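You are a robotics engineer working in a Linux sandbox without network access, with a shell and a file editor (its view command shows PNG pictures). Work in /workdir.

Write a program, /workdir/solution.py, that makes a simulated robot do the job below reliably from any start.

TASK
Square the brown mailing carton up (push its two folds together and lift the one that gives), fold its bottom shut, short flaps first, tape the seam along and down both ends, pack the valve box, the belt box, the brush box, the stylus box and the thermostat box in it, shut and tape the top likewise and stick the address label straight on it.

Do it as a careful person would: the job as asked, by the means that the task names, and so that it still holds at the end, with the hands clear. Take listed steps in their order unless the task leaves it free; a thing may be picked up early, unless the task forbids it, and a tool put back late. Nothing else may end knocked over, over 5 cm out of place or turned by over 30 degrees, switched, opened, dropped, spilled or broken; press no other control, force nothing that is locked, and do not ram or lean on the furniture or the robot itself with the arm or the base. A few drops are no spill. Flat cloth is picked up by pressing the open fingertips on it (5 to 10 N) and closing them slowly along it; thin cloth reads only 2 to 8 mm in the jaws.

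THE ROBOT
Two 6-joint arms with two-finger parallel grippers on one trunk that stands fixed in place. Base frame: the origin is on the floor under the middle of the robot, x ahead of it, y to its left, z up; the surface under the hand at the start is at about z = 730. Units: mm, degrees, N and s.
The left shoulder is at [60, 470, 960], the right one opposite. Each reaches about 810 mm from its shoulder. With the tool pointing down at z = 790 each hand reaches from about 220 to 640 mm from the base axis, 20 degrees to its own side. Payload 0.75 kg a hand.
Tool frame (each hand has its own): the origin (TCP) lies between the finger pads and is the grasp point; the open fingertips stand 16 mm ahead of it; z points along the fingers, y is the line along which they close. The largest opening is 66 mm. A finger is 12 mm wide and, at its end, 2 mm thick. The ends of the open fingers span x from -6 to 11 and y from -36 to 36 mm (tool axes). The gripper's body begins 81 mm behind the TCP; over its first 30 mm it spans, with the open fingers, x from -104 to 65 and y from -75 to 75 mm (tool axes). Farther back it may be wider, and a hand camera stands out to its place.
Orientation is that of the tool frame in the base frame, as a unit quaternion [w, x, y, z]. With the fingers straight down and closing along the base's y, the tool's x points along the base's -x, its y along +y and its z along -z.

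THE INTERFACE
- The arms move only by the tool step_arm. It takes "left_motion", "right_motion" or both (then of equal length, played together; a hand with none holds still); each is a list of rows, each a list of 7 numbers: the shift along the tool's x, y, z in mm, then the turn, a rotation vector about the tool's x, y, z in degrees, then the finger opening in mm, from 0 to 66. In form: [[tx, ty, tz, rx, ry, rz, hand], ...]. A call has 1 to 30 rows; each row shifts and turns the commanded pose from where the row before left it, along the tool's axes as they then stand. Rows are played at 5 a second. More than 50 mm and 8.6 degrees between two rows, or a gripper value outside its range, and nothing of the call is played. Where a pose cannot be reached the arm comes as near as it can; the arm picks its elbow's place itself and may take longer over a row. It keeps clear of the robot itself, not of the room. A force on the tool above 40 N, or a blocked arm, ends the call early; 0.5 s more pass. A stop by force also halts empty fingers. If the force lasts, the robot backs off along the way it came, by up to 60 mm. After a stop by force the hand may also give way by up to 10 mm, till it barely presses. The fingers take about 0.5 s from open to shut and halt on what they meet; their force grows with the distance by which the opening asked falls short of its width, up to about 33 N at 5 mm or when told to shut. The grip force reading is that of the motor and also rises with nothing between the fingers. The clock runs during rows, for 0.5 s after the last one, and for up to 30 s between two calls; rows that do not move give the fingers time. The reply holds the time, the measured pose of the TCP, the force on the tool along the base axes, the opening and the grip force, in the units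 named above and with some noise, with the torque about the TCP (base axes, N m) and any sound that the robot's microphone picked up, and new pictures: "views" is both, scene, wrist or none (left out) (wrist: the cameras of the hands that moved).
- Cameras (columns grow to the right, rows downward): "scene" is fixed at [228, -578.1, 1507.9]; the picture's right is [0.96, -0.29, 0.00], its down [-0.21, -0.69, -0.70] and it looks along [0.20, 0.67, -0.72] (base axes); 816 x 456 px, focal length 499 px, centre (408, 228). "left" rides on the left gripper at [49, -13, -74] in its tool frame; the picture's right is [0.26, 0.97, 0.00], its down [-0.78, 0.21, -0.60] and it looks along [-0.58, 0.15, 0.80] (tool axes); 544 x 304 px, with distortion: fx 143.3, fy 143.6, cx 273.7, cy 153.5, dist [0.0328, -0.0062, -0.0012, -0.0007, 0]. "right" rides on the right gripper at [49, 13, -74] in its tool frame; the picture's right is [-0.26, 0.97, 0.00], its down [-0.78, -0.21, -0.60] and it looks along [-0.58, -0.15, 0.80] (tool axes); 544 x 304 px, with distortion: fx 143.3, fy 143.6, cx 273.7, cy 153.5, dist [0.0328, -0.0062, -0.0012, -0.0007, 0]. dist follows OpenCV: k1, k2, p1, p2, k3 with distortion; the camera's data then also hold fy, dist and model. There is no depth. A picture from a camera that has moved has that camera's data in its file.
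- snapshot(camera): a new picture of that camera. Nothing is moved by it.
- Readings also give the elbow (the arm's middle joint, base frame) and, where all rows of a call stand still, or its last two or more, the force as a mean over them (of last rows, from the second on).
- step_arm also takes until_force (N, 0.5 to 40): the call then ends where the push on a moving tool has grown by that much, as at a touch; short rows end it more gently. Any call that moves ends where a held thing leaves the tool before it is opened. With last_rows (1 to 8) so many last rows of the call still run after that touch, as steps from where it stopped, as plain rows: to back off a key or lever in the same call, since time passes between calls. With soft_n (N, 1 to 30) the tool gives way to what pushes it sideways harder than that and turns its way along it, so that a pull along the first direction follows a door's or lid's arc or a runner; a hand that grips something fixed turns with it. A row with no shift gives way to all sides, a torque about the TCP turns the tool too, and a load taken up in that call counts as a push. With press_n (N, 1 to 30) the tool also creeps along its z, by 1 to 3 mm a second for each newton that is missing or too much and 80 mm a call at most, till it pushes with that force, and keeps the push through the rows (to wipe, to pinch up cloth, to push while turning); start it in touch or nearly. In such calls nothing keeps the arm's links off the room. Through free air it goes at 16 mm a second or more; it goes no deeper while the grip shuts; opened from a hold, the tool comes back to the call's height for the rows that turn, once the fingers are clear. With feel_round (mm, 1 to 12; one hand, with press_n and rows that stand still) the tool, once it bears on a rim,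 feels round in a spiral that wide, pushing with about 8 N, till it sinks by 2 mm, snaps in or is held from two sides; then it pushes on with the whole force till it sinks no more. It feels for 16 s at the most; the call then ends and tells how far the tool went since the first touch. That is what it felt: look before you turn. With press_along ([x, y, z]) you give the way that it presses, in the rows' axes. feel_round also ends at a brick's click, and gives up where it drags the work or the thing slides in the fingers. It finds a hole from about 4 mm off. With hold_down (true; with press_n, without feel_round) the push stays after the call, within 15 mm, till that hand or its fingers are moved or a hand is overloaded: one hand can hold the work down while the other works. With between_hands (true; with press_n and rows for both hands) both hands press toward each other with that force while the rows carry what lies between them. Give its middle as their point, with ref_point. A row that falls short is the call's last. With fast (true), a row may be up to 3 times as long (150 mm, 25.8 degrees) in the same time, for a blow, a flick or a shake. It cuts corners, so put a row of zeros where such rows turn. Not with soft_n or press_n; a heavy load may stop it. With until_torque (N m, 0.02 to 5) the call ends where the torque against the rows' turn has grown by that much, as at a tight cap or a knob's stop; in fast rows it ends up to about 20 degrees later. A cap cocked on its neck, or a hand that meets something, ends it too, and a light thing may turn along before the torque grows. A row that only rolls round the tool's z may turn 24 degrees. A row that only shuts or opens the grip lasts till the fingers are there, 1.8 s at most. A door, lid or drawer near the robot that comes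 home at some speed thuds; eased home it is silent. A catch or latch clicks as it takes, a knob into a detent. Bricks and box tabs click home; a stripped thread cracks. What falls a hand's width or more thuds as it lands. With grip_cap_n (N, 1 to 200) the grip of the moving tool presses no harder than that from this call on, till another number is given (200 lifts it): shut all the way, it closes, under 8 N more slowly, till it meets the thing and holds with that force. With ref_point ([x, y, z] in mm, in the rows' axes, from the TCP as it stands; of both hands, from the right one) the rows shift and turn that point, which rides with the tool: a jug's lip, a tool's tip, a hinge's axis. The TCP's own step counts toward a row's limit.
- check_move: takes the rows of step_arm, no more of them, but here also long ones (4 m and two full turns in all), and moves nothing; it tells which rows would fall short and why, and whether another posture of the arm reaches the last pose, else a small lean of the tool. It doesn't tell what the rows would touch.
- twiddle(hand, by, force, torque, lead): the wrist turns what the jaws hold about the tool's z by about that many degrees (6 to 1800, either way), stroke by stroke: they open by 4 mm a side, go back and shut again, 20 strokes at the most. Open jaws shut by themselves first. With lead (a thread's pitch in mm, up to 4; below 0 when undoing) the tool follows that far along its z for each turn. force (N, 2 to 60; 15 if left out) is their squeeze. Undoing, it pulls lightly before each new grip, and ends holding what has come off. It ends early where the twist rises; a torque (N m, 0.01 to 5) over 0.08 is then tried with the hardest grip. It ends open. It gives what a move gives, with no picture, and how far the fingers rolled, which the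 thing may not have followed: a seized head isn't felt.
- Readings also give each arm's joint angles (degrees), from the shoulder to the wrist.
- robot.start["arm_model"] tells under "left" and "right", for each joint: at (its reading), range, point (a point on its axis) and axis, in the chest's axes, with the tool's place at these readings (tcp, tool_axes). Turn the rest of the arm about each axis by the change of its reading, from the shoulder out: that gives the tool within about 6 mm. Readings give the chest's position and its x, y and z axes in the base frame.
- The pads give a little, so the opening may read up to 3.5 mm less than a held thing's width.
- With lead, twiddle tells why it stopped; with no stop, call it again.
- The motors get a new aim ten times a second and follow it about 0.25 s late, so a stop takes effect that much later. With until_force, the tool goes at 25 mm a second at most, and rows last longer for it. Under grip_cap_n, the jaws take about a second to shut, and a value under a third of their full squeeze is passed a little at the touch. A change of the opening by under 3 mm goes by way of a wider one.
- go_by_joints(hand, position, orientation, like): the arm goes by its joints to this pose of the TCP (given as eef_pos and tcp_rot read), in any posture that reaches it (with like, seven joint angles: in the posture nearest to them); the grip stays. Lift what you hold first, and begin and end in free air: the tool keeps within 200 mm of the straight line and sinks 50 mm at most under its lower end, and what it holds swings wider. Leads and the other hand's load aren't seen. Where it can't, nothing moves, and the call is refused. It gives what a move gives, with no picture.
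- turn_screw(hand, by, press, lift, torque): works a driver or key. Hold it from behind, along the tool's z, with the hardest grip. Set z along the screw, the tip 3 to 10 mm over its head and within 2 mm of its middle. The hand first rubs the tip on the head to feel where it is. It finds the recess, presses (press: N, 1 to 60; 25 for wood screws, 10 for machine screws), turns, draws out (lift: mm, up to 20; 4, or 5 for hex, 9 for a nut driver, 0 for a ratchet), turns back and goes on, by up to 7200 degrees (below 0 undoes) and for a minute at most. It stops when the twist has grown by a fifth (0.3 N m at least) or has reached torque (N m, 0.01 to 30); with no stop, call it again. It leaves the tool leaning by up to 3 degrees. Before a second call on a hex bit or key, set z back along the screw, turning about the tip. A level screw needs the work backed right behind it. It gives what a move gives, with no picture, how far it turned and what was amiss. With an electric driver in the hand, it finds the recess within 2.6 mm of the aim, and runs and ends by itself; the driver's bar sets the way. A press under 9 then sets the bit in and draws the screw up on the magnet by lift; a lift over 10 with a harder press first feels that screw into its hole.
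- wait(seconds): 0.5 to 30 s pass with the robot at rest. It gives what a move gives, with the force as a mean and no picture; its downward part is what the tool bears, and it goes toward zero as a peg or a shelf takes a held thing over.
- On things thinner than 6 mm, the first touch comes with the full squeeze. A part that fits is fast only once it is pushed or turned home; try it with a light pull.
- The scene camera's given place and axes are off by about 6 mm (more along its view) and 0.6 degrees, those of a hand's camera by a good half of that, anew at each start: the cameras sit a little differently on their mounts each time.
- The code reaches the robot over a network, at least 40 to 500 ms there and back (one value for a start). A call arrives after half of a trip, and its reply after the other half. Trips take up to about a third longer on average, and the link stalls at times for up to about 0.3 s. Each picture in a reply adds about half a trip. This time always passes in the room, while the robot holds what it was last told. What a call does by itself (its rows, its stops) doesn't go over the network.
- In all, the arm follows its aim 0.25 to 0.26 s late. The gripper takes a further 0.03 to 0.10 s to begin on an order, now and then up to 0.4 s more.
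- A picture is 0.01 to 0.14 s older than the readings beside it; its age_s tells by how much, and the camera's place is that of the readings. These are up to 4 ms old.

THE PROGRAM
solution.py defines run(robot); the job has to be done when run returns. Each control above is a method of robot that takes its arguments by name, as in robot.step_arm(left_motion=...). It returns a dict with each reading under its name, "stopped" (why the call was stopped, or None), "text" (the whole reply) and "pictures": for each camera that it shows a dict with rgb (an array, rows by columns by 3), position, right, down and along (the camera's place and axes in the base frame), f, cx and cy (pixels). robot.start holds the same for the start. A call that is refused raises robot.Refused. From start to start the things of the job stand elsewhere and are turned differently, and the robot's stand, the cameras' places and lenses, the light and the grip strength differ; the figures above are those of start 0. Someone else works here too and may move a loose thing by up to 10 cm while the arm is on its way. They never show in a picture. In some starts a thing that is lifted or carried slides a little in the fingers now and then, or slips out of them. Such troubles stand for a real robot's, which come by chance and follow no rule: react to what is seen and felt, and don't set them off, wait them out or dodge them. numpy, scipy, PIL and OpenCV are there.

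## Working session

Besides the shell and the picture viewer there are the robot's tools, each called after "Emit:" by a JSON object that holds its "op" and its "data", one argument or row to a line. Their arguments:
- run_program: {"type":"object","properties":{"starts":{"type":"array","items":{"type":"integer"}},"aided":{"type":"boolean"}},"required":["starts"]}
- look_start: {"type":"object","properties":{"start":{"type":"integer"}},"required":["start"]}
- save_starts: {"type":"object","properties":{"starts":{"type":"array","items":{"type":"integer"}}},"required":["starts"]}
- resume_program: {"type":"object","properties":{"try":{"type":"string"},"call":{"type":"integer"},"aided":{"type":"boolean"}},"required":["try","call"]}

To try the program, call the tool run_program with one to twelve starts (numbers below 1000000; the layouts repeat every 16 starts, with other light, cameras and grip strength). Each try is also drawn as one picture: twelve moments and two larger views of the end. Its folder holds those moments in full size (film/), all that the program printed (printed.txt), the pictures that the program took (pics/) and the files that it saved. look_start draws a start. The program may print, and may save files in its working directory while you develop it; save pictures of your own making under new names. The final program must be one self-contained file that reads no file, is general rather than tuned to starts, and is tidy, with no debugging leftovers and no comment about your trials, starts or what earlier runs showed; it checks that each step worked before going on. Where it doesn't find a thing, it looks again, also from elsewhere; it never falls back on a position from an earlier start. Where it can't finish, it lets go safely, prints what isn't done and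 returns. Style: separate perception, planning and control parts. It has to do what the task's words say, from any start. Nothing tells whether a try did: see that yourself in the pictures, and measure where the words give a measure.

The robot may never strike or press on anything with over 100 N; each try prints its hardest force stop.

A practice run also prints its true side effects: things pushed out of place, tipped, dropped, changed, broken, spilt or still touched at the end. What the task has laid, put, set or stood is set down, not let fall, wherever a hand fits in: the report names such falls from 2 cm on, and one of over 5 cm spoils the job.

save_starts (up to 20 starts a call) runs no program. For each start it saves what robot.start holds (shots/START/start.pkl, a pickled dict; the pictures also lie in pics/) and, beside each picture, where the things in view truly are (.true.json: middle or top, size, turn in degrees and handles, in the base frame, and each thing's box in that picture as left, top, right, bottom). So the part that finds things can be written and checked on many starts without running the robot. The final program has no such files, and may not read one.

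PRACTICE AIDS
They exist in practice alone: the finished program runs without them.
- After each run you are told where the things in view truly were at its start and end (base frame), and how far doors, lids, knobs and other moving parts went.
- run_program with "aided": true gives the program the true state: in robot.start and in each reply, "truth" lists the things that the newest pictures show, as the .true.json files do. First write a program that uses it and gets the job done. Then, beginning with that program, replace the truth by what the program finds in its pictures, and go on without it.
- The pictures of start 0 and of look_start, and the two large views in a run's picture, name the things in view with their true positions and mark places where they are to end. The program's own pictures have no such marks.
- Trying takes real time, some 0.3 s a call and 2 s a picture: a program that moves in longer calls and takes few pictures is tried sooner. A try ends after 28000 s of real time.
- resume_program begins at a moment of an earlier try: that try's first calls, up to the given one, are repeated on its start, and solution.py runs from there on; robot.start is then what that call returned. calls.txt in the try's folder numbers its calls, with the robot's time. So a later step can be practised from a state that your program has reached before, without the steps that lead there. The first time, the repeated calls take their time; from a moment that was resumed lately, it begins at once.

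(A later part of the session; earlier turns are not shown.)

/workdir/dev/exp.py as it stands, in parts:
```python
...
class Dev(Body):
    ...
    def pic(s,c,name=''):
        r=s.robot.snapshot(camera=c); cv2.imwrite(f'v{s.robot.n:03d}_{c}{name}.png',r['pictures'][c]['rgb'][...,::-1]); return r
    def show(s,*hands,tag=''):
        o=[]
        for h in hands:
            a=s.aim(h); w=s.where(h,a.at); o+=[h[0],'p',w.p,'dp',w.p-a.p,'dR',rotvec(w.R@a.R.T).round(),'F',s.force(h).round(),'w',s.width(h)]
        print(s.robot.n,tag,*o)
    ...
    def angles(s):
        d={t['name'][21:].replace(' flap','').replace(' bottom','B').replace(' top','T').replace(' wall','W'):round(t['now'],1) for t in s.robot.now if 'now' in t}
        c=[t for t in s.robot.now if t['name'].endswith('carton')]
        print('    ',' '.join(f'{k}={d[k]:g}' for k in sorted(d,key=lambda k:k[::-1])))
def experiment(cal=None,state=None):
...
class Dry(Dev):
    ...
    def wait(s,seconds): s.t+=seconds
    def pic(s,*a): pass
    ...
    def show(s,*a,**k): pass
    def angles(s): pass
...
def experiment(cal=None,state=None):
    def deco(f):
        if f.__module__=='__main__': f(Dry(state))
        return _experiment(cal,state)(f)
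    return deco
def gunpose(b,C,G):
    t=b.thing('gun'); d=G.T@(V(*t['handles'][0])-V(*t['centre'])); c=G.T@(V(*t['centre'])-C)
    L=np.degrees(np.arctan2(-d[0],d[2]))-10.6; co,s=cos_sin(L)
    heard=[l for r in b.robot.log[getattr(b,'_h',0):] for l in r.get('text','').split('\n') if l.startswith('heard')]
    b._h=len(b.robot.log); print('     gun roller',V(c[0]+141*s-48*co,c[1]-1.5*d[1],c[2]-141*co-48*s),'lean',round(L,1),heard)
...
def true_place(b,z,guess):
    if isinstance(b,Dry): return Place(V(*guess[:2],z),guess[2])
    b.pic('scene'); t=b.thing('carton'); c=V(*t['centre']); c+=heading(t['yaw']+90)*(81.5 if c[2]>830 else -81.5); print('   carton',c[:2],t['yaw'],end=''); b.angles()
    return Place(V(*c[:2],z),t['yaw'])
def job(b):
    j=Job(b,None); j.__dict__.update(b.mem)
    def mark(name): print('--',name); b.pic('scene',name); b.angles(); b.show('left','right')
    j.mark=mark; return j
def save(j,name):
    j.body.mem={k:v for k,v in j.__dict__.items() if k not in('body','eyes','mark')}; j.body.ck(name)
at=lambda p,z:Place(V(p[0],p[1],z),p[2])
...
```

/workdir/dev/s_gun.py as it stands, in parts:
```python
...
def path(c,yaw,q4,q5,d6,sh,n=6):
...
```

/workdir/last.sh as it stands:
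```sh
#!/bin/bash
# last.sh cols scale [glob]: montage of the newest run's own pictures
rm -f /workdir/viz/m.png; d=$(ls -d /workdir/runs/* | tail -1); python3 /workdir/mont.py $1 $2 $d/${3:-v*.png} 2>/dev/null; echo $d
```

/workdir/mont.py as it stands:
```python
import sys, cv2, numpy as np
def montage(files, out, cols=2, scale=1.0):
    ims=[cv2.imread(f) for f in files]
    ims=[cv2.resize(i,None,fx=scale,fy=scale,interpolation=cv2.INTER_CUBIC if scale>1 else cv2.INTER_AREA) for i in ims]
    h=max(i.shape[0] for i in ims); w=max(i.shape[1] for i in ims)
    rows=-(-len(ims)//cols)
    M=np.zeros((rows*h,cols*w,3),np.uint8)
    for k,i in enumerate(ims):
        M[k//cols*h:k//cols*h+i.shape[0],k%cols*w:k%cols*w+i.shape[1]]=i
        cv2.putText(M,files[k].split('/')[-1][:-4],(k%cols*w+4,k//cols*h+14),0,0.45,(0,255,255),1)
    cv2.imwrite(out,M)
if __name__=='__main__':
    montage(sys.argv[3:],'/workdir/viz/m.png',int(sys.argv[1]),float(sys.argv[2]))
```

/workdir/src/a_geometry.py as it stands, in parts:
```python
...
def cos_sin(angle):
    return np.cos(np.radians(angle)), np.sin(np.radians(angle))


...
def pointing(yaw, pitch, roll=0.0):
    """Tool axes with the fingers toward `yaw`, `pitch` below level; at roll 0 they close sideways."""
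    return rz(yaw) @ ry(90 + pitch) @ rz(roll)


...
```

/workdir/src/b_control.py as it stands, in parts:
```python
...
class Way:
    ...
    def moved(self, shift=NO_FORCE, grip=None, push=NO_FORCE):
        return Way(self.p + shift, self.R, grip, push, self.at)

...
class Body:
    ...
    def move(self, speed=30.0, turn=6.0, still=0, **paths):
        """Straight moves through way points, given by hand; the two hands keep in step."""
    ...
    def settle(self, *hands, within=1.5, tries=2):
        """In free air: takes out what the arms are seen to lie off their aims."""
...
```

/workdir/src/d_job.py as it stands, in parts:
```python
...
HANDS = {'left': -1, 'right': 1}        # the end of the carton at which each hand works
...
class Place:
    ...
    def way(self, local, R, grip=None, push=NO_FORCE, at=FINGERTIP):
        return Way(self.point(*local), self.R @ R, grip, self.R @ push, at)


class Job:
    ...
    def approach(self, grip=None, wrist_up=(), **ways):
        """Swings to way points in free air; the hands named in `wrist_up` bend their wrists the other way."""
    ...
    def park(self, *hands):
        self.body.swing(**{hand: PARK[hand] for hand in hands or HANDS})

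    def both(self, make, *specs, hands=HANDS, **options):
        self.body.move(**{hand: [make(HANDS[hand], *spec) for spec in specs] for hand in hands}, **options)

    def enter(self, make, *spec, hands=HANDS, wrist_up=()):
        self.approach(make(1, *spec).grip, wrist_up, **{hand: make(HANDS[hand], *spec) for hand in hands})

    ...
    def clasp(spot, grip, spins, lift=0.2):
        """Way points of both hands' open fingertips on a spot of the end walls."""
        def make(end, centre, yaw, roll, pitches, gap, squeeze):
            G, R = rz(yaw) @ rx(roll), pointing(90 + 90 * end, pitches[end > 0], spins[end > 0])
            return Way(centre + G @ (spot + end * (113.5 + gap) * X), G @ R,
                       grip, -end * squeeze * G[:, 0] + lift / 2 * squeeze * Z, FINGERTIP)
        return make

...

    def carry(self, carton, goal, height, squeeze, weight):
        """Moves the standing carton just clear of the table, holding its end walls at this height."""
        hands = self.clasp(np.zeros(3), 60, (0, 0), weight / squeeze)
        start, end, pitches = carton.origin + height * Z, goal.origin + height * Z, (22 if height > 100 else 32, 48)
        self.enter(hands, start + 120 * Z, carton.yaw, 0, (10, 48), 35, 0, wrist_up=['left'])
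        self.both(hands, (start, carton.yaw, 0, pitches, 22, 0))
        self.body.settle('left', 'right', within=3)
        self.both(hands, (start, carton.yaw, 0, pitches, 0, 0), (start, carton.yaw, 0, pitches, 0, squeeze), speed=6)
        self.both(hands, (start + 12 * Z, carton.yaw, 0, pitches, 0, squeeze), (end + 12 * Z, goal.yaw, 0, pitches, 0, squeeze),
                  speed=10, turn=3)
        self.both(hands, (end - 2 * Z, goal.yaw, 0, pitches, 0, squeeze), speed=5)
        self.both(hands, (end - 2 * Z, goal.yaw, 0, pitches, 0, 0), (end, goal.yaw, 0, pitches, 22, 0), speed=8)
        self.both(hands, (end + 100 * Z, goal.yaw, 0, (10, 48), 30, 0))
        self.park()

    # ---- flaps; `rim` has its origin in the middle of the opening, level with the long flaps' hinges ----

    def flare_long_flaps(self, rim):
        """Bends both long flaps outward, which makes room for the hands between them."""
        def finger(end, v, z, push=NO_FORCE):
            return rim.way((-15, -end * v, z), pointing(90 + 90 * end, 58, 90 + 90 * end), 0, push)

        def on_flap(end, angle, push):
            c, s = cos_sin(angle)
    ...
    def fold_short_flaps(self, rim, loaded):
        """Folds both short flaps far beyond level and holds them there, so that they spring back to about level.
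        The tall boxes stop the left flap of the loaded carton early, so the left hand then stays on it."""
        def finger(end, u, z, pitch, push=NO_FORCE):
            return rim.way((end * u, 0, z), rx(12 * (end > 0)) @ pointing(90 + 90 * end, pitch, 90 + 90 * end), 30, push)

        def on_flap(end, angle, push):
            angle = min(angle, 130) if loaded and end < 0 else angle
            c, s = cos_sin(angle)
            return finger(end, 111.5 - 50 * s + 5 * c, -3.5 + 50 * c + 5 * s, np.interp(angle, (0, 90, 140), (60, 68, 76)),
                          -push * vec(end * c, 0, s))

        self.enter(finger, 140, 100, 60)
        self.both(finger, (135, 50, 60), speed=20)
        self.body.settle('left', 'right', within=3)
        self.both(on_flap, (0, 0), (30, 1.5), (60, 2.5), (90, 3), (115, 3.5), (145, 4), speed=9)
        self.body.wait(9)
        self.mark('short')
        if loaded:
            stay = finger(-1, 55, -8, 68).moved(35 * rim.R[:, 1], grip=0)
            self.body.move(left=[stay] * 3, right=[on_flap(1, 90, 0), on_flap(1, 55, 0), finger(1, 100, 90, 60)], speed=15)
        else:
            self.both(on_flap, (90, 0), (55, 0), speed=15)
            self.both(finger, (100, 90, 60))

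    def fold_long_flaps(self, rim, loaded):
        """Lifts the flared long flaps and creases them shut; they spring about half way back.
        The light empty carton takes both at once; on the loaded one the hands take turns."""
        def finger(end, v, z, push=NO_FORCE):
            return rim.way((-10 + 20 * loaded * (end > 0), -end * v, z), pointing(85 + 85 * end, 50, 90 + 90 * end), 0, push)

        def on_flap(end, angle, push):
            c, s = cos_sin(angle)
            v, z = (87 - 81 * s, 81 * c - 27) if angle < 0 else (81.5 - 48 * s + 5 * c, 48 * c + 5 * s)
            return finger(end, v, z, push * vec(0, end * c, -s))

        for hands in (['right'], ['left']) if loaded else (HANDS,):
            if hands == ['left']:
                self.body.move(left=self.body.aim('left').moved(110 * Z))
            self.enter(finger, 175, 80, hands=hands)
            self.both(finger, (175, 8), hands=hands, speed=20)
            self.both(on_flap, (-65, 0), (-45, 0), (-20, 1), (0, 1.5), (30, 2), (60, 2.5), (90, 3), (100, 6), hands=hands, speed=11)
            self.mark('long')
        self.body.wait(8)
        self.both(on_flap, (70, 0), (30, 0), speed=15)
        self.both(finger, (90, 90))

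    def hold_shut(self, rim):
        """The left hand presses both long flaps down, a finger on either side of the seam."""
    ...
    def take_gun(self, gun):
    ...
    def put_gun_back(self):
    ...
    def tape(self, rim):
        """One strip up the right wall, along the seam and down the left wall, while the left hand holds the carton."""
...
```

Emit:
{"op": "resume_program", "data": {
  "try": "043_start0",
  "call": 237,
  "aided": true
}}

```text
start 0: the program ran to its end; ended at 540 s after 23 calls; force stops 0; side effects: none; picture: runs/044_start0/film.png
truly, at the start (base frame, mm): brown mailing carton middle [394.0, 5.0, 732.0], turned -94.0 degrees; valve box middle [498.0, 416.0, 758.0], turned -32.0 degrees; brown mailing carton inside top [350.0, 8.0, 813.0], turned -94.0 degrees; belt box middle [445.0, 312.0, 751.0], turned -32.0 degrees; brush box middle [391.0, 477.0, 753.0], turned -32.0 degrees; stylus box middle [358.0, 361.0, 750.0], turned -32.0 degrees; thermostat box middle [294.0, 418.0, 755.0], turned -32.0 degrees; address label middle [545.0, -254.0, 805.0], turned -104.0 degrees; brown mailing carton left bottom flap middle [309.0, 41.0, 738.0], turned to 0.0 degrees (shut 90.0, open 0.0); brown mailing carton front bottom flap middle [303.0, 11.0, 732.0], turned to 0.0 degrees (shut 90.0, open 0.0); brown mailing carton left wall middle [396.0, 35.0, 738.0], turned to 2.0 degrees (shut 90.0, open 0.0); brown mailing carton back bottom flap middle [292.0, -149.0, 741.0], turned to 0.0 degrees (shut 90.0, open 0.0); brown mailing carton back wall middle [383.0, -155.0, 741.0], turned to 178.0 degrees (shut 90.0, open 0.0); brown mailing carton right bottom flap middle [294.0, -179.0, 735.0], turned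 to -0.0 degrees (shut 90.0, open 0.0); brown mailing carton left top flap middle [483.0, 29.0, 738.0], turned to 0.0 degrees (shut 90.0, open 0.0); order board middle [397.0, 401.0, 734.0], turned -122.0 degrees
truly, at the end (base frame, mm): brown mailing carton middle [489.0, 123.0, 782.0], turned -59.0 degrees; valve box middle [422.0, 147.0, 756.0], turned -59.0 degrees; address label middle [545.0, -254.0, 805.0], turned -104.0 degrees; brown mailing carton left top flap middle [385.0, 142.0, 837.0], turned to 78.7 degrees (shut 90.0, open 0.0); brown mailing carton front top flap middle [516.0, 140.0, 859.0], turned to -51.2 degrees (shut 90.0, open 0.0)
truly, parts that move: brown mailing carton left bottom flap turns from 90 (shut) to 0 (open) degrees: 0 at the start, 0 to 91.5 on the way, 89.7 at the end; brown mailing carton front bottom flap turns from 90 (shut) to 0 (open) degrees: 0 at the start, 0 to 90.2 on the way, 90 at the end; brown mailing carton left wall turns from 90 (shut) to 0 (open) degrees: 2 at the start, 2 to 87.6 on the way, 87.6 at the end; brown mailing carton back bottom flap turns from 90 (shut) to 0 (open) degrees: 0 at the start, 0 to 90.1 on the way, 90 at the end; brown mailing carton back wall turns from 90 (shut) to 0 (open) degrees: 178 at the start, 92.4 to 178 on the way, 92.4 at the end; brown mailing carton right bottom flap turns from 90 (shut) to 0 (open) degrees: -0 at the start, -0 to 89.9 on the way, 89.7 at the end; brown mailing carton left top flap turns from 90 (shut) to 0 (open) degrees: 0 at the start, 0 to 130.7 on the way, 78.7 at the end; brown mailing carton front top flap turns from 90 (shut) to 0 (open) degrees: -51.4 at the start, -79.6 to -50.9 on the way, -51.2 at the end
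   carton [377.   59.4] -79.0     leftT=-0 leftW=87.6
-- short
     backB=90 leftB=89.8 rightB=89.8 frontB=90.1 backT=-51.2 leftT=130.7 rightT=144.5 frontT=-51.2 backW=92.4 leftW=87.6 rightW=87.6
244  l p [366.3 127.8 805.7] dp [ 2.7 -0.4  4.6] dR [ 0. -1. -1.] F [-1. -2.  6.] w 30.2 r p [394.6 -21.7 797.7] dp [ 2.6 -3.9  6.3] dR [-1. -1.  0.] F [-2.  4. 10.] w 29.7
-- long
     backB=90 leftB=89.8 rightB=89.8 frontB=90.1 backT=30.8 leftT=95.8 rightT=88.4 frontT=-51 backW=92.4 leftW=87.6 rightW=87.6
249  l p [403.7 120.2 827.9] dp [2.9 0.  2.9] dR [-0. -0.  0.] F [-3.  2.  1.] w 0.0 r p [342.9  43.8 841.4] dp [-3.3  0.6 11.8] dR [-0. -2.  3.] F [ -6. -11.  20.] w 0.0
-- long
     backB=90 leftB=89.7 rightB=89.7 frontB=90 backT=45 leftT=84.4 rightT=88.7 frontT=-51.2 backW=92.4 leftW=87.6 rightW=87.6
254  l p [420.2  86.5 833. ] dp [12.3 10.8  3.5] dR [ 1. -1.  1.] F [ 6. -1. 11.] w 0.0 r p [336.   40.9 819.2] dp [-10.2  -2.4 -10.4] dR [-2. -1.  3.] F [-1.  2.  3.] w 0.0
   carton [419.1  81. ] -59.0     leftT=78.7 frontT=-51.2 leftW=87.6
checkpoint long call 259
TROUBLE the right hand cannot reach [496. -46. 928.]
  File "solution.py", line 10, in run
    j.carry(r,at(T,730),78,10,6); true_place(b,833,T); save(j,'carried')
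    ~~~~~~~^^^^^^^^^^^^^^^^^^^^^
```

```bash
cd /workdir; ./last.sh 2 0.9 'v2[3-9]*'
```

```text
/workdir/runs/044_start0
```

View /workdir/viz/m.png

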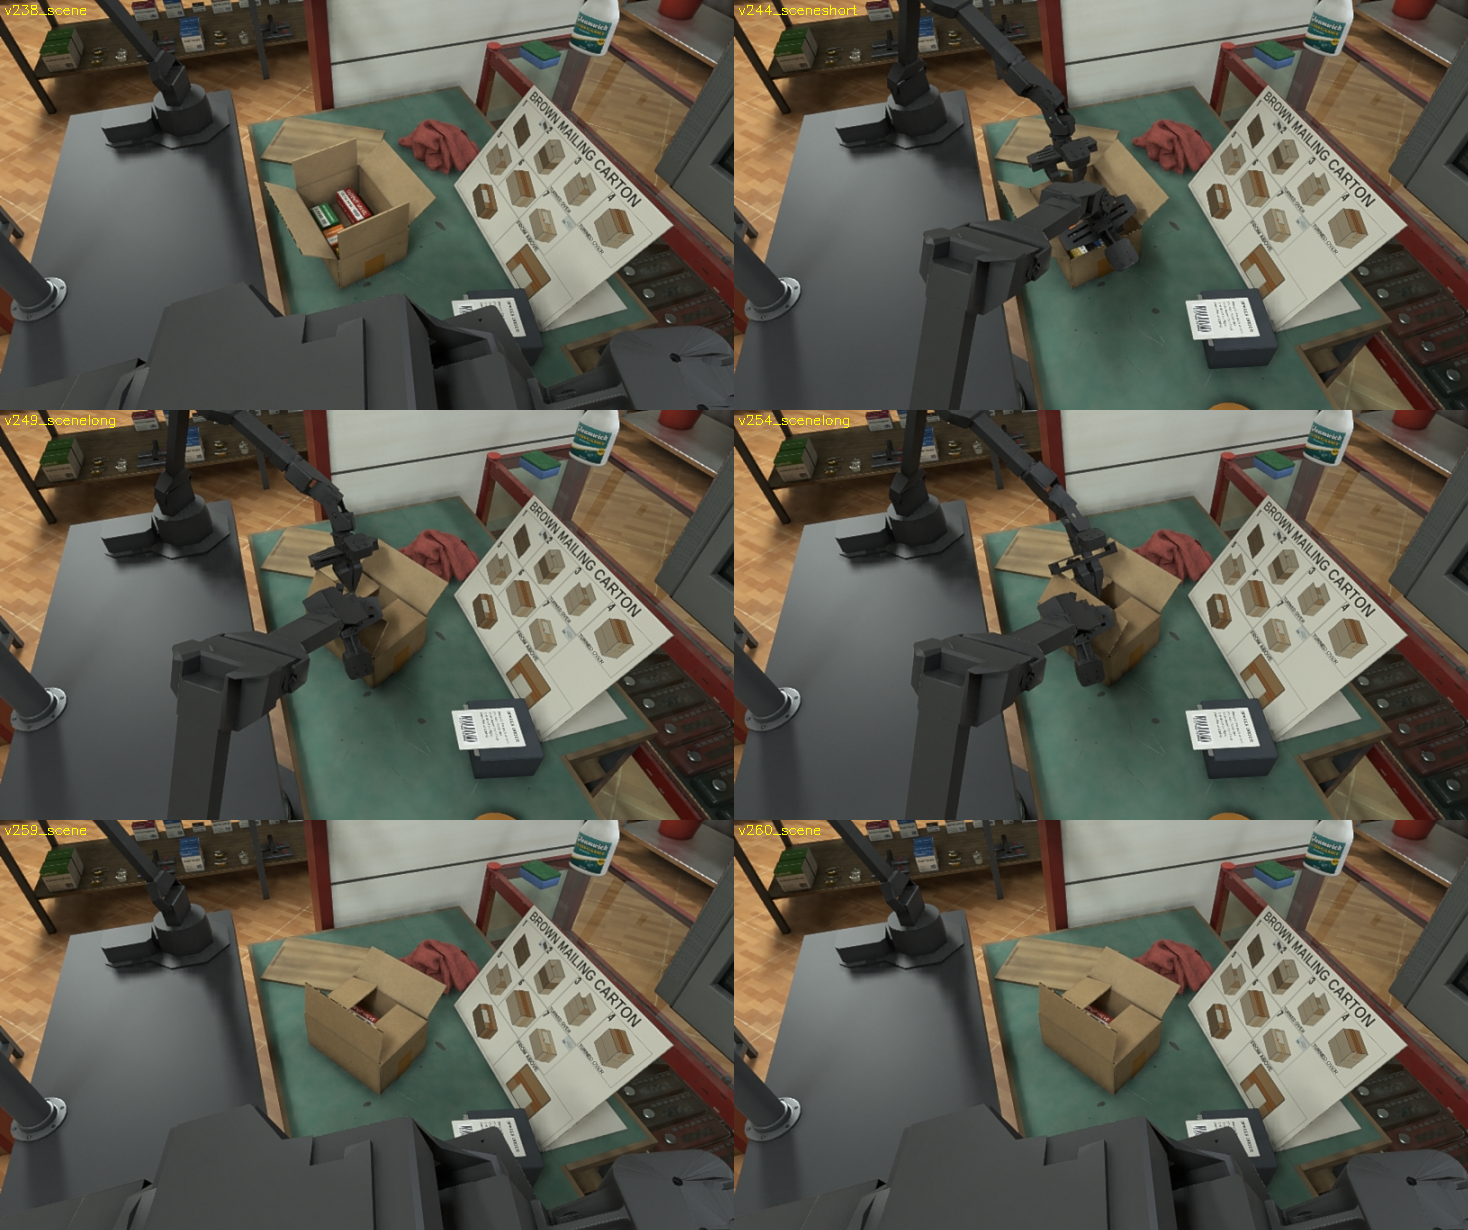

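```bash
cd /workdir; cat > solution.py <<'E'
import sys; sys.path.insert(0,'/workdir/dev')
from exp import *
P=(370,60,-75); T=(385,-30,-57)
@experiment(cal=0,state=('043','packed'))
def run(b):
    j=job(b); self=j; loaded=True
    rim=true_place(b,833,P)
    def finger(end, u, z, pitch, push=NO_FORCE):
        return rim.way((end * u, 0, z), rx(12 * (end > 0)) @ pointing(90 + 90 * end, pitch, 90 + 90 * end), 30, push)
    def on_flap(end, angle, push):
        angle = min(angle, 130) if loaded and end < 0 else angle
        c, s = cos_sin(angle)
        return finger(end, 111.5 - 50 * s + 5 * c, -3.5 + 50 * c + 5 * s, np.interp(angle, (0, 90, 140), (60, 68, 76)),-push * vec(end * c, 0, s))
    def say(t): b.pic('scene'); print(t,end=''); b.angles()
    self.enter(finger, 140, 100, 60)
    self.both(finger, (135, 50, 60), speed=20)
    self.both(on_flap, (0, 0), (30, 1.5), (60, 2.5), (90, 3),speed=9)
    for w in (.5,.5,.5,.5,8,30):
        self.both(on_flap, (115, 3.5), (135, 4), speed=9); b.wait(w); say('held')
        self.both(on_flap, (90, 0), (55, 0), speed=15); say(f'rest after {w}')
    b.wait(20); say('later')
E
python3 solution.py
```

```text
heldrest after 0.5heldrest after 0.5heldrest after 0.5heldrest after 0.5heldrest after 8heldrest after 30later
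```

Emit:
{"op": "resume_program", "data": {
  "try": "043_start0",
  "call": 237,
  "aided": true
}}

```text
start 0: the program ran to its end; ended at 583 s after 36 calls; force stops 0; side effects: none; picture: runs/045_start0/film.png
truly, at the start (base frame, mm): brown mailing carton middle [394.0, 5.0, 732.0], turned -94.0 degrees; valve box middle [498.0, 416.0, 758.0], turned -32.0 degrees; brown mailing carton inside top [350.0, 8.0, 813.0], turned -94.0 degrees; belt box middle [445.0, 312.0, 751.0], turned -32.0 degrees; brush box middle [391.0, 477.0, 753.0], turned -32.0 degrees; stylus box middle [358.0, 361.0, 750.0], turned -32.0 degrees; thermostat box middle [294.0, 418.0, 755.0], turned -32.0 degrees; address label middle [545.0, -254.0, 805.0], turned -104.0 degrees; brown mailing carton left bottom flap middle [309.0, 41.0, 738.0], turned to 0.0 degrees (shut 90.0, open 0.0); brown mailing carton front bottom flap middle [303.0, 11.0, 732.0], turned to 0.0 degrees (shut 90.0, open 0.0); brown mailing carton left wall middle [396.0, 35.0, 738.0], turned to 2.0 degrees (shut 90.0, open 0.0); brown mailing carton back bottom flap middle [292.0, -149.0, 741.0], turned to 0.0 degrees (shut 90.0, open 0.0); brown mailing carton back wall middle [383.0, -155.0, 741.0], turned to 178.0 degrees (shut 90.0, open 0.0); brown mailing carton right bottom flap middle [294.0, -179.0, 735.0], turned to -0.0 degrees (shut 90.0, open 0.0); brown mailing carton left top flap middle [483.0, 29.0, 738.0], turned to 0.0 degrees (shut 90.0, open 0.0); order board middle [397.0, 401.0, 734.0], turned -122.0 degrees
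truly, at the end (base frame, mm): brown mailing carton middle [458.0, 78.0, 782.0], turned -80.0 degrees; valve box middle [402.0, 123.0, 756.0], turned -79.0 degrees; brown mailing carton inside top [377.0, 63.0, 738.0], turned -80.0 degrees; belt box middle [417.0, 20.0, 749.0], turned 101.0 degrees; brush box middle [332.0, 118.0, 751.0], turned -79.0 degrees; thermostat box middle [343.0, 51.0, 749.0], turned 10.0 degrees; address label middle [545.0, -254.0, 805.0], turned -104.0 degrees; brown mailing carton left top flap middle [366.0, 131.0, 837.0], turned to 79.2 degrees (shut 90.0, open 0.0); brown mailing carton right top flap middle [389.0, -10.0, 828.0], turned to 91.6 degrees (shut 90.0, open 0.0); brown mailing carton right wall middle [398.0, -50.0, 782.0], turned to 87.6 degrees (shut 90.0, open 0.0); brown mailing carton left wall middle [357.0, 170.0, 782.0], turned to 87.6 degrees (shut 90.0, open 0.0); brown mailing carton back top flap middle [267.0, 36.0, 859.0], turned to -51.1 degrees (shut 90.0, open 0.0); brown mailing carton front top flap middle [489.0, 84.0, 859.0], turned to -51.1 degrees (shut 90.0, open 0.0); brown mailing carton left bottom flap middle [366.0, 131.0, 735.0], turned to 89.7 degrees (shut 90.0, open 0.0); brown mailing carton right bottom flap middle [389.0, -10.0, 735.0], turned to 89.7 degrees (shut 90.0, open 0.0); brown mailing carton back wall middle [298.0, 42.0, 782.0], turned to 92.4 degrees (shut 90.0, open 0.0)
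truly, parts that move: brown mailing carton left bottom flap turns from 90 (shut) to 0 (open) degrees: 0 at the start, 0 to 89.9 on the way, 89.7 at the end; brown mailing carton front bottom flap turns from 90 (shut) to 0 (open) degrees: 0 at the start, 0 to 90.2 on the way, 90 at the end; brown mailing carton left wall turns from 90 (shut) to 0 (open) degrees: 2 at the start, 2 to 87.6 on the way, 87.6 at the end; brown mailing carton back bottom flap turns from 90 (shut) to 0 (open) degrees: 0 at the start, 0 to 0 on the way, 0 at the end; brown mailing carton back wall turns from 90 (shut) to 0 (open) degrees: 178 at the start, 92.4 to 178 on the way, 92.4 at the end; brown mailing carton right bottom flap turns from 90 (shut) to 0 (open) degrees: -0 at the start, -0 to 89.9 on the way, 89.7 at the end; brown mailing carton left top flap turns from 90 (shut) to 0 (open) degrees: 0 at the start, 0 to 130.9 on the way, 79.2 at the end; brown mailing carton right top flap turns from 90 (shut) to 0 (open) degrees: -0 at the start, -0 to 144.3 on the way, 91.6 at the end
   carton [377.   59.4] -79.0     leftT=-0 leftW=87.6
held     rightB=89.9 frontB=90.1 backT=-51.2 leftT=130.8 rightT=143.9 frontT=-51.2 backW=92.4 leftW=87.6 rightW=87.6
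rest after 0.5     rightB=89.8 frontB=90.1 backT=-51.2 leftT=72.8 rightT=79.4 frontT=-51.2 backW=92.4 leftW=87.6 rightW=87.6
held     rightB=89.8 frontB=90.1 backT=-51.2 leftT=130.8 rightT=144.3 frontT=-51.2 backW=92.4 leftW=87.6 rightW=87.6
rest after 0.5     rightB=89.8 frontB=90.1 backT=-51.2 leftT=76.5 rightT=83.8 frontT=-51.2 backW=92.4 leftW=87.6 rightW=87.6
held     rightB=89.8 frontB=90.1 backT=-51.2 leftT=130.8 rightT=144.2 frontT=-51.2 backW=92.4 leftW=87.6 rightW=87.6
rest after 0.5     rightB=89.8 frontB=90.1 backT=-51.2 leftT=78 rightT=90.2 frontT=-51.2 backW=92.4 leftW=87.6 rightW=87.6
held     rightB=89.8 frontB=90.1 backT=-51.2 leftT=130.8 rightT=144.2 frontT=-51.2 backW=92.4 leftW=87.6 rightW=87.6
rest after 0.5     rightB=89.8 frontB=90.1 backT=-51.2 leftT=78.7 rightT=91.1 frontT=-51.2 backW=92.4 leftW=87.6 rightW=87.6
held     rightB=89.7 frontB=90 backT=-51.2 leftT=130.9 rightT=143.9 frontT=-51.2 backW=92.4 leftW=87.6 rightW=87.6
rest after 8     rightB=89.7 frontB=90 backT=-51.2 leftT=79.2 rightT=91.8 frontT=-51.2 backW=92.4 leftW=87.6 rightW=87.6
held     rightB=89.7 frontB=90 backT=-51.1 leftT=130.9 rightT=144.2 frontT=-51.1 backW=92.4 leftW=87.6 rightW=87.6
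rest after 30     rightB=89.7 frontB=90 backT=-51.1 leftT=79.2 rightT=91.6 frontT=-51.1 backW=92.4 leftW=87.6 rightW=87.6
later     rightB=89.7 frontB=90 backT=-51.1 leftT=79.2 rightT=91.6 frontT=-51.1 backW=92.4 leftW=87.6 rightW=87.6
```

```bash
cd /workdir; python3 - <<'E'
p='src/d_job.py'; s=open(p).read()
s=s.replace('''        if loaded:
            stay = finger(-1, 55, -8, 68).moved(35 * rim.R[:, 1], grip=0)
            self.body.move(left=[stay] * 3, right=[on_flap(1, 90, 0), on_flap(1, 55, 0), finger(1, 100, 90, 60)], speed=15)
        else:
            self.both(on_flap, (90, 0), (55, 0), speed=15)
            self.both(finger, (100, 90, 60))
''','''        self.both(on_flap, (90, 0), (55, 0), speed=15)
        self.both(finger, (100, 90, 60))
''').replace('''so that they spring back to about level.
        The tall boxes stop the left flap of the loaded carton early, so the left hand then stays on it."""''','''so that they spring back to about level.
        In the loaded carton the tall boxes stop the left one early."""''')
s=s.replace('''        The light empty carton takes both at once; on the loaded one the hands take turns."""''','''        On the loaded carton the left hand first lies across its short flap, and the hands take turns."""''')
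s=s.replace('''        for hands in (['right'], ['left']) if loaded else (HANDS,):
            if hands == ['left']:
                self.body.move(left=self.body.aim('left').moved(110 * Z))
''','''        def across(z, push=0.0):
            return rim.way((-72, 28, z), pointing(0, 25), 0, -push * Z)

        if loaded:
            self.approach(0, left=across(90))
            self.body.move(left=[across(35), across(-6, 3), across(-8, 12)], speed=10)
        for hands in (['right'], ['left']) if loaded else (HANDS,):
            if hands == ['left']:
                self.body.move(left=[across(30), across(110)])
''').replace("(90, 3), (100, 6), hands","(90, 3), (98, 6 + 3 * loaded), hands")
open(p,'w').write(s)
E
cat > solution.py <<'E'
import sys; sys.path.insert(0,'/workdir/dev')
from exp import *
P=(370,60,-75); T=(385,-30,-57)
@experiment(cal=0,state=('043','packed'))
def run(b):
    j=job(b)
    r=true_place(b,833,P)
    j.fold_short_flaps(r,True)
    j.fold_long_flaps(r,True); j.park(); r=true_place(b,730,P); save(j,'long')
    j.carry(r,at(T,730),78,10,4); true_place(b,833,T); save(j,'carried')
E
python3 solution.py
```

```text
-- short
-- long
-- long
```

Emit:
{"op": "resume_program", "data": {
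  "try": "043_start0",
  "call": 237,
  "aided": true
}}

```text
start 0: the program ran to its end; ended at 563 s after 32 calls; force stops 0; side effects: none; picture: runs/046_start0/film.png
truly, at the start (base frame, mm): brown mailing carton middle [394.0, 5.0, 732.0], turned -94.0 degrees; valve box middle [498.0, 416.0, 758.0], turned -32.0 degrees; brown mailing carton inside top [350.0, 8.0, 813.0], turned -94.0 degrees; belt box middle [445.0, 312.0, 751.0], turned -32.0 degrees; brush box middle [391.0, 477.0, 753.0], turned -32.0 degrees; stylus box middle [358.0, 361.0, 750.0], turned -32.0 degrees; thermostat box middle [294.0, 418.0, 755.0], turned -32.0 degrees; address label middle [545.0, -254.0, 805.0], turned -104.0 degrees; brown mailing carton left bottom flap middle [309.0, 41.0, 738.0], turned to 0.0 degrees (shut 90.0, open 0.0); brown mailing carton front bottom flap middle [303.0, 11.0, 732.0], turned to 0.0 degrees (shut 90.0, open 0.0); brown mailing carton left wall middle [396.0, 35.0, 738.0], turned to 2.0 degrees (shut 90.0, open 0.0); brown mailing carton back bottom flap middle [292.0, -149.0, 741.0], turned to 0.0 degrees (shut 90.0, open 0.0); brown mailing carton back wall middle [383.0, -155.0, 741.0], turned to 178.0 degrees (shut 90.0, open 0.0); brown mailing carton right bottom flap middle [294.0, -179.0, 735.0], turned to -0.0 degrees (shut 90.0, open 0.0); brown mailing carton left top flap middle [483.0, 29.0, 738.0], turned to 0.0 degrees (shut 90.0, open 0.0); order board middle [397.0, 401.0, 734.0], turned -122.0 degrees
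truly, at the end (base frame, mm): brown mailing carton middle [451.0, 20.0, 782.0], turned -60.0 degrees; valve box middle [384.0, 44.0, 756.0], turned -59.0 degrees; belt box middle [433.0, -49.0, 749.0], turned 120.0 degrees; address label middle [545.0, -254.0, 805.0], turned -104.0 degrees; brown mailing carton left wall middle [326.0, 72.0, 782.0], turned to 87.6 degrees (shut 90.0, open 0.0); brown mailing carton right top flap middle [417.0, -86.0, 830.0], turned to 88.8 degrees (shut 90.0, open 0.0); brown mailing carton right wall middle [439.0, -121.0, 782.0], turned to 87.6 degrees (shut 90.0, open 0.0); brown mailing carton left top flap middle [348.0, 38.0, 830.0], turned to 88.8 degrees (shut 90.0, open 0.0); brown mailing carton right bottom flap middle [417.0, -86.0, 735.0], turned to 89.7 degrees (shut 90.0, open 0.0); brown mailing carton front top flap middle [423.0, 4.0, 858.0], turned to 52.2 degrees (shut 90.0, open 0.0); brown mailing carton back top flap middle [341.0, -52.0, 858.0], turned to 52.7 degrees (shut 90.0, open 0.0); brown mailing carton front bottom flap middle [416.0, 0.0, 732.0], turned to 90.0 degrees (shut 90.0, open 0.0); brown mailing carton back wall middle [313.0, -68.0, 782.0], turned to 92.4 degrees (shut 90.0, open 0.0); label feeder middle [570.0, -261.0, 767.0], turned -104.0 degrees; carton leaflet middle [761.0, -71.0, 863.0], turned -92.0 degrees; red tape gun middle [440.0, -436.0, 759.0], turned -14.0 degrees
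truly, parts that move: brown mailing carton left bottom flap turns from 90 (shut) to 0 (open) degrees: 0 at the start, 0 to 89.9 on the way, 89.7 at the end; brown mailing carton front bottom flap turns from 90 (shut) to 0 (open) degrees: 0 at the start, 0 to 90.2 on the way, 90 at the end; brown mailing carton left wall turns from 90 (shut) to 0 (open) degrees: 2 at the start, 2 to 87.6 on the way, 87.6 at the end; brown mailing carton back bottom flap turns from 90 (shut) to 0 (open) degrees: 0 at the start, 0 to 0 on the way, 0 at the end; brown mailing carton back wall turns from 90 (shut) to 0 (open) degrees: 178 at the start, 92.4 to 178 on the way, 92.4 at the end; brown mailing carton right bottom flap turns from 90 (shut) to 0 (open) degrees: -0 at the start, -0 to 89.9 on the way, 89.7 at the end; brown mailing carton left top flap turns from 90 (shut) to 0 (open) degrees: 0 at the start, 0 to 130.7 on the way, 88.8 at the end; brown mailing carton right top flap turns from 90 (shut) to 0 (open) degrees: -0 at the start, -0 to 144.3 on the way, 88.8 at the end
   carton [377.   59.4] -79.0     leftT=-0 leftW=87.6
-- short
     rightB=89.8 frontB=90.1 backT=-51.2 leftT=130.7 rightT=144.3 frontT=-51.2 backW=92.4 leftW=87.6 rightW=87.6
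244  l p [366.2 128.7 805.9] dp [2.6 0.5 4.8] dR [-0. -1. -1.] F [-1. -1.  6.] w 30.2 r p [395.2 -21.4 798.3] dp [ 3.1 -3.6  6.8] dR [-1. -1.  0.] F [-1.  5. 10.] w 29.6
-- long
     rightB=89.8 frontB=90.1 backT=90.3 leftT=105.9 rightT=90.1 frontT=-51.2 backW=92.4 leftW=87.6 rightW=87.6
252  l p [392.4 138.8 828.8] dp [1.7 3.4 3.8] dR [ 2. -2. -1.] F [-3.  3. 26.] w 0.0 r p [339.6  43.8 834.5] dp [-6.6  0.5  3.3] dR [-1. -2.  2.] F [-2. -1. 14.] w 0.0
-- long
     rightB=89.8 frontB=90.1 backT=90.3 leftT=90 rightT=90 frontT=90.3 backW=92.4 leftW=87.6 rightW=87.6
257  l p [415.2  80.8 838.9] dp [7.5 5.2 7.6] dR [ 1. -3. -1.] F [ 2. -1. 15.] w 0.0 r p [339.5  43.8 834.6] dp [-6.7  0.6  3.4] dR [-1. -2.  2.] F [-2. -1. 14.] w 0.0
   carton [375.7  62.8] -80.0     leftT=88.8 frontT=52.4 leftW=87.6
checkpoint long call 262
TROUBLE stopped in row 3 (right hand): the arm was blocked (hand on something outside); the commanded pose is now the measured one
  File "solution.py", line 10, in run
    j.carry(r,at(T,730),78,10,4); true_place(b,833,T); save(j,'carried')
    ~~~~~~~^^^^^^^^^^^^^^^^^^^^^
```

```bash
cd /workdir; tail -12 runs/046_start0/calls.txt | cut -c1-200; ./last.sh 2 0.9 'v2[5-9]*'; python3 - <<'E'
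import pickle
L=pickle.load(open('/workdir/runs/046_start0/log.pkl','rb'))
for r in L[-8:]:
    print(r['n'],r.get('call'),r.get('right_eef_pos'),r.get('right_force'),r.get('right_joint angles'),r.get('right_elbow'),r.get('stopped'))
E
```

```text
258 539.0 s wait
259 540.9 s step_arm
260 542.1 s step_arm
261 546.6 s step_arm
262 546.8 s snapshot
263 552.4 s step_arm
264 554.2 s step_arm
265 555.1 s step_arm
266 557.2 s step_arm
267 560.9 s step_arm
268 562.3 s step_arm
269 562.4 s snapshot
/workdir/runs/046_start0
262 snapshot None None None None None
263 step_arm [403.4, -96.7, 945.6] [-5.8, -2.8, 0.1] [33.4, 21.1, 0.0, 93.7, 48.2, 55.6, -89.7] [198.6, -382.5, 1218.1] None
264 step_arm [404.9, -85.6, 825.7] [1.7, 0.2, 2.0] [34.5, 34.6, 0.0, 97.2, 59.7, 44.6, -106.5] [244.9, -345.2, 1171.1] None
265 step_arm [402.3, -83.7, 823.5] [0.7, -0.9, 0.9] [35.0, 34.7, 0.0, 97.3, 59.5, 44.1, -106.2] [238.9, -344.6, 1171.0] None
266 step_arm [406.7, -64.8, 824.7] [2.3, -29.1, 3.0] [36.3, 36.4, 0.0, 95.0, 62.8, 43.1, -104.3] [243.1, -337.8, 1163.9] None
267 step_arm [457.1, -123.8, 855.4] [3.1, -23.3, 3.0] [24.7, 43.8, 0.0, 75.5, 51.1, 72.7, -115.2] [289.8, -366.3, 1135.8] None
268 step_arm [459.1, -130.4, 841.0] [-0.8, 0.9, -2.0] [24.1, 45.4, 0.0, 75.2, 50.6, 72.8, -116.3] [293.3, -365.9, 1128.9] stopped in row 3 (right hand): the arm was blocked (hand on something outside); the commanded pose is now the measured one
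269 snapshot None None None None None
```

View /workdir/viz/m.png

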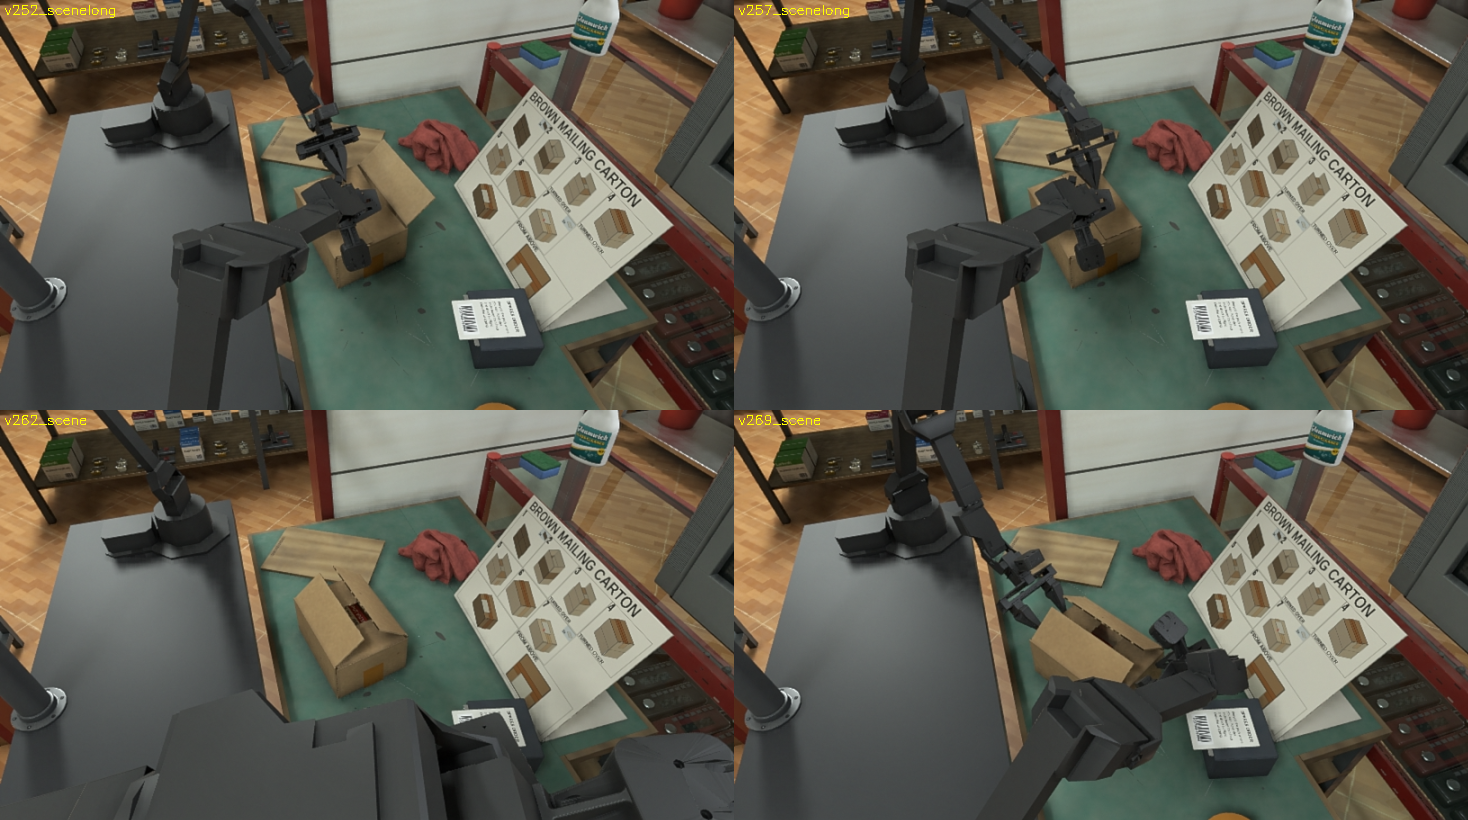

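```bash
cd /workdir; python3 - <<'E'
p='src/d_job.py'; s=open(p).read()
a=s.index("    def carry"); b=s.index("    # ---- flaps")
s=s[:a]+'''    def carry(self, carton, goal, loaded):
        """Moves the standing carton by its end walls: the empty one just clear of the table, the loaded one sliding."""
        hands = self.clasp(np.zeros(3), 60, (0, 0), 0.1 if loaded else 0.2)
        height, lift, pitches, squeeze = (66, 0, (32, 50), 6) if loaded else (140, 12, (22, 48), 7)
        start, end = carton.origin + height * Z, goal.origin + height * Z
        self.enter(hands, start + 120 * Z, carton.yaw, 0, (10, 48), 35, 0, wrist_up=['left'])
        self.both(hands, (start, carton.yaw, 0, pitches, 22, 0))
        self.body.settle('left', 'right', within=3)
        self.both(hands, (start, carton.yaw, 0, pitches, 0, 0), (start, carton.yaw, 0, pitches, 0, squeeze), speed=6)
        self.both(hands, (start + lift * Z, carton.yaw, 0, pitches, 0, squeeze), (end + lift * Z, goal.yaw, 0, pitches, 0, squeeze),
                  speed=10, turn=3)
        self.both(hands, (end - 2 * Z, goal.yaw, 0, pitches, 0, squeeze), (end - 2 * Z, goal.yaw, 0, pitches, 0, 0), speed=5)
        self.both(hands, (end, goal.yaw, 0, pitches, 15, 0), speed=8)
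        self.both(hands, (end + 130 * Z, goal.yaw, 0, (10, 48), 25, 0))
        self.park()

'''+s[b:]
open(p,'w').write(s)
E
cat > solution.py <<'E'
import sys; sys.path.insert(0,'/workdir/dev')
from exp import *
P=(370,60,-75); T=(385,-30,-57)
@experiment(cal=0,state=('046','long'))
def run(b):
    j=job(b)
    r=true_place(b,730,P)
    j.carry(r,at(T,730),True); r=true_place(b,833,T); save(j,'carried')
    j.hold_shut(r); j.take_gun(at((440,-436,-14),759)); save(j,'gun')
    def mark(n): print('--',n); b.pic('scene',n); b.pic('left',n); b.show('right'); b.gunpose(r.origin,r.R)
    j.mark=mark
    j.tape(r); mark('end'); j.put_gun_back(); true_place(b,833,T); save(j,'taped')
E
python3 solution.py
```

```text
carry 121 r 2 [  25.   48.   74.   42.   71. -117.] feeder=14
tape 303 l 9 [-37.  36.  85. -54.  52.  97.] step=15
-- corner
-- wall
-- end
```

Emit:
{"op": "resume_program", "data": {
  "try": "046_start0",
  "call": 262,
  "aided": true
}}

```text
start 0: the program ran to its end; ended at 676 s after 60 calls; force stops 0; side effects: none; picture: runs/047_start0/film.png
truly, at the start (base frame, mm): brown mailing carton middle [394.0, 5.0, 732.0], turned -94.0 degrees; valve box middle [498.0, 416.0, 758.0], turned -32.0 degrees; brown mailing carton inside top [350.0, 8.0, 813.0], turned -94.0 degrees; belt box middle [445.0, 312.0, 751.0], turned -32.0 degrees; brush box middle [391.0, 477.0, 753.0], turned -32.0 degrees; stylus box middle [358.0, 361.0, 750.0], turned -32.0 degrees; thermostat box middle [294.0, 418.0, 755.0], turned -32.0 degrees; address label middle [545.0, -254.0, 805.0], turned -104.0 degrees; brown mailing carton left bottom flap middle [309.0, 41.0, 738.0], turned to 0.0 degrees (shut 90.0, open 0.0); brown mailing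 carton front bottom flap middle [303.0, 11.0, 732.0], turned to 0.0 degrees (shut 90.0, open 0.0); brown mailing carton left wall middle [396.0, 35.0, 738.0], turned to 2.0 degrees (shut 90.0, open 0.0); brown mailing carton back bottom flap middle [292.0, -149.0, 741.0], turned to 0.0 degrees (shut 90.0, open 0.0); brown mailing carton back wall middle [383.0, -155.0, 741.0], turned to 178.0 degrees (shut 90.0, open 0.0); brown mailing carton right bottom flap middle [294.0, -179.0, 735.0], turned to -0.0 degrees (shut 90.0, open 0.0); brown mailing carton left top flap middle [483.0, 29.0, 738.0], turned to 0.0 degrees (shut 90.0, open 0.0); order board middle [397.0, 401.0, 734.0], turned -122.0 degrees
truly, at the end (base frame, mm): brown mailing carton middle [450.0, 13.0, 782.0], turned -60.0 degrees; address label middle [545.0, -254.0, 805.0], turned -104.0 degrees
truly, parts that move: brown mailing carton left bottom flap turns from 90 (shut) to 0 (open) degrees: 0 at the start, 0 to 89.9 on the way, 89.7 at the end; brown mailing carton front bottom flap turns from 90 (shut) to 0 (open) degrees: 0 at the start, 0 to 90.2 on the way, 90 at the end; brown mailing carton left wall turns from 90 (shut) to 0 (open) degrees: 2 at the start, 2 to 87.6 on the way, 87.6 at the end; brown mailing carton back bottom flap turns from 90 (shut) to 0 (open) degrees: 0 at the start, 0 to 0 on the way, 0 at the end; brown mailing carton back wall turns from 90 (shut) to 0 (open) degrees: 178 at the start, 92.4 to 178 on the way, 92.4 at the end; brown mailing carton right bottom flap turns from 90 (shut) to 0 (open) degrees: -0 at the start, -0 to 89.9 on the way, 89.7 at the end; brown mailing carton left top flap turns from 90 (shut) to 0 (open) degrees: 0 at the start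, 0 to 130.7 on the way, 90 at the end; brown mailing carton right top flap turns from 90 (shut) to 0 (open) degrees: -0 at the start, -0 to 144.3 on the way, 90 at the end
   carton [375.7  62.8] -80.0     leftT=88.8 frontT=52.4 leftW=87.6
   carton [381.4 -30.7] -60.0     
checkpoint carried call 273
checkpoint gun call 287
-- corner
301  r p [313.6  59.1 847. ] dp [-17.8   3.3   0.5] dR [1. 2. 1.] F [ -1. -10.  -1.] w 21.9
     gun roller [-110.5   -4.3   14.7] lean 33.1 ['heard: rip', 'heard: rip, rip', 'heard: rip', 'heard: snap']
-- wall
306  r p [314.2  70.  790.7] dp [-4.2 -8.4  4.2] dR [-1.  1. -0.] F [ -2. -10.   0.] w 22.0
     gun roller [-125.4   -4.2  -46.2] lean 47.9 ['heard: rip']
-- end
312  r p [328.9  57.5 913.9] dp [-2.5  1.7  9.4] dR [-0. -1.  2.] F [ 2.  8. -6.] w 22.0
     gun roller [-109.2    2.5   83. ] lean -1.2 ['heard: snap']
   carton [379.4 -27.7] -60.0     
checkpoint taped call 322
```

```bash
cd /workdir; ./last.sh 2 0.9 'v3*'; python3 - <<'E'
import pickle
L=pickle.load(open('/workdir/runs/047_start0/log.pkl','rb'))
for r in L:
    h=[l for l in r.get('text','').split('\n') if l.startswith(('heard','the '))]
    if 286<r['n']<314: print(r['n'],r.get('call'),r.get('right_eef_pos'),r.get('right_force'),r.get('right_grip_width'),h)
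E
```

```text
/workdir/runs/047_start0
287 step_arm [472.2, -470.6, 1373.7] [2.9, -1.0, -2.6] 21.8 []
288 step_arm [509.1, -255.1, 1054.3] [1.2, 0.3, -0.6] 21.8 []
289 step_arm [490.8, -228.5, 950.8] [0.4, -0.4, -0.3] 21.8 []
290 step_arm [499.3, -230.9, 952.9] [-1.7, -0.5, -10.1] 21.8 []
291 step_arm [500.0, -229.3, 955.6] [-1.0, 0.0, -8.5] 21.8 []
292 step_arm [485.0, -203.4, 959.9] [2.5, -6.0, -10.0] 22.7 ['heard: rip']
293 step_arm [481.7, -199.3, 1017.8] [0.6, -1.8, -8.8] 22.7 ['heard: rip, rip']
294 step_arm [454.5, -154.8, 1029.3] [-4.7, -5.3, -0.1] 22.0 []
295 step_arm [412.4, -84.8, 1030.6] [-3.0, -7.2, 0.0] 21.9 ['heard: rip']
296 step_arm [412.5, -83.8, 1030.9] [-1.7, -5.0, -0.1] 21.9 []
297 step_arm [412.6, -83.6, 1030.8] [-2.4, -5.6, -0.1] 21.9 []
298 step_arm [381.4, -30.2, 1033.7] [-2.9, -7.3, -0.2] 21.9 ['heard: snap']
299 step_arm [289.6, 122.6, 1021.0] [-0.6, -9.7, -1.1] 21.9 []
300 snapshot None None None []
301 snapshot None None None []
302 step_arm [249.9, 189.4, 976.8] [0.2, -14.8, -1.5] 21.9 []
303 step_arm [266.1, 177.5, 966.9] [-0.9, 16.0, -8.9] 22.0 ['heard: rip']
304 step_arm [267.7, 176.0, 935.6] [-1.9, -9.9, 0.1] 22.0 []
305 snapshot None None None []
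306 snapshot None None None []
307 step_arm [289.5, 128.5, 962.6] [-1.2, 14.0, -5.9] 22.0 ['heard: snap']
308 step_arm [350.4, 28.8, 1100.5] [2.3, 9.4, -5.1] 22.0 []
309 step_arm [350.2, 28.8, 1100.7] [3.1, 9.2, -5.3] 22.0 []
310 step_arm [350.0, 28.5, 1100.8] [1.9, 7.5, -6.1] 22.0 []
311 snapshot None None None []
312 snapshot None None None []
313 step_arm [466.7, -475.3, 1391.9] [5.8, 1.3, 0.6] 22.0 []
```

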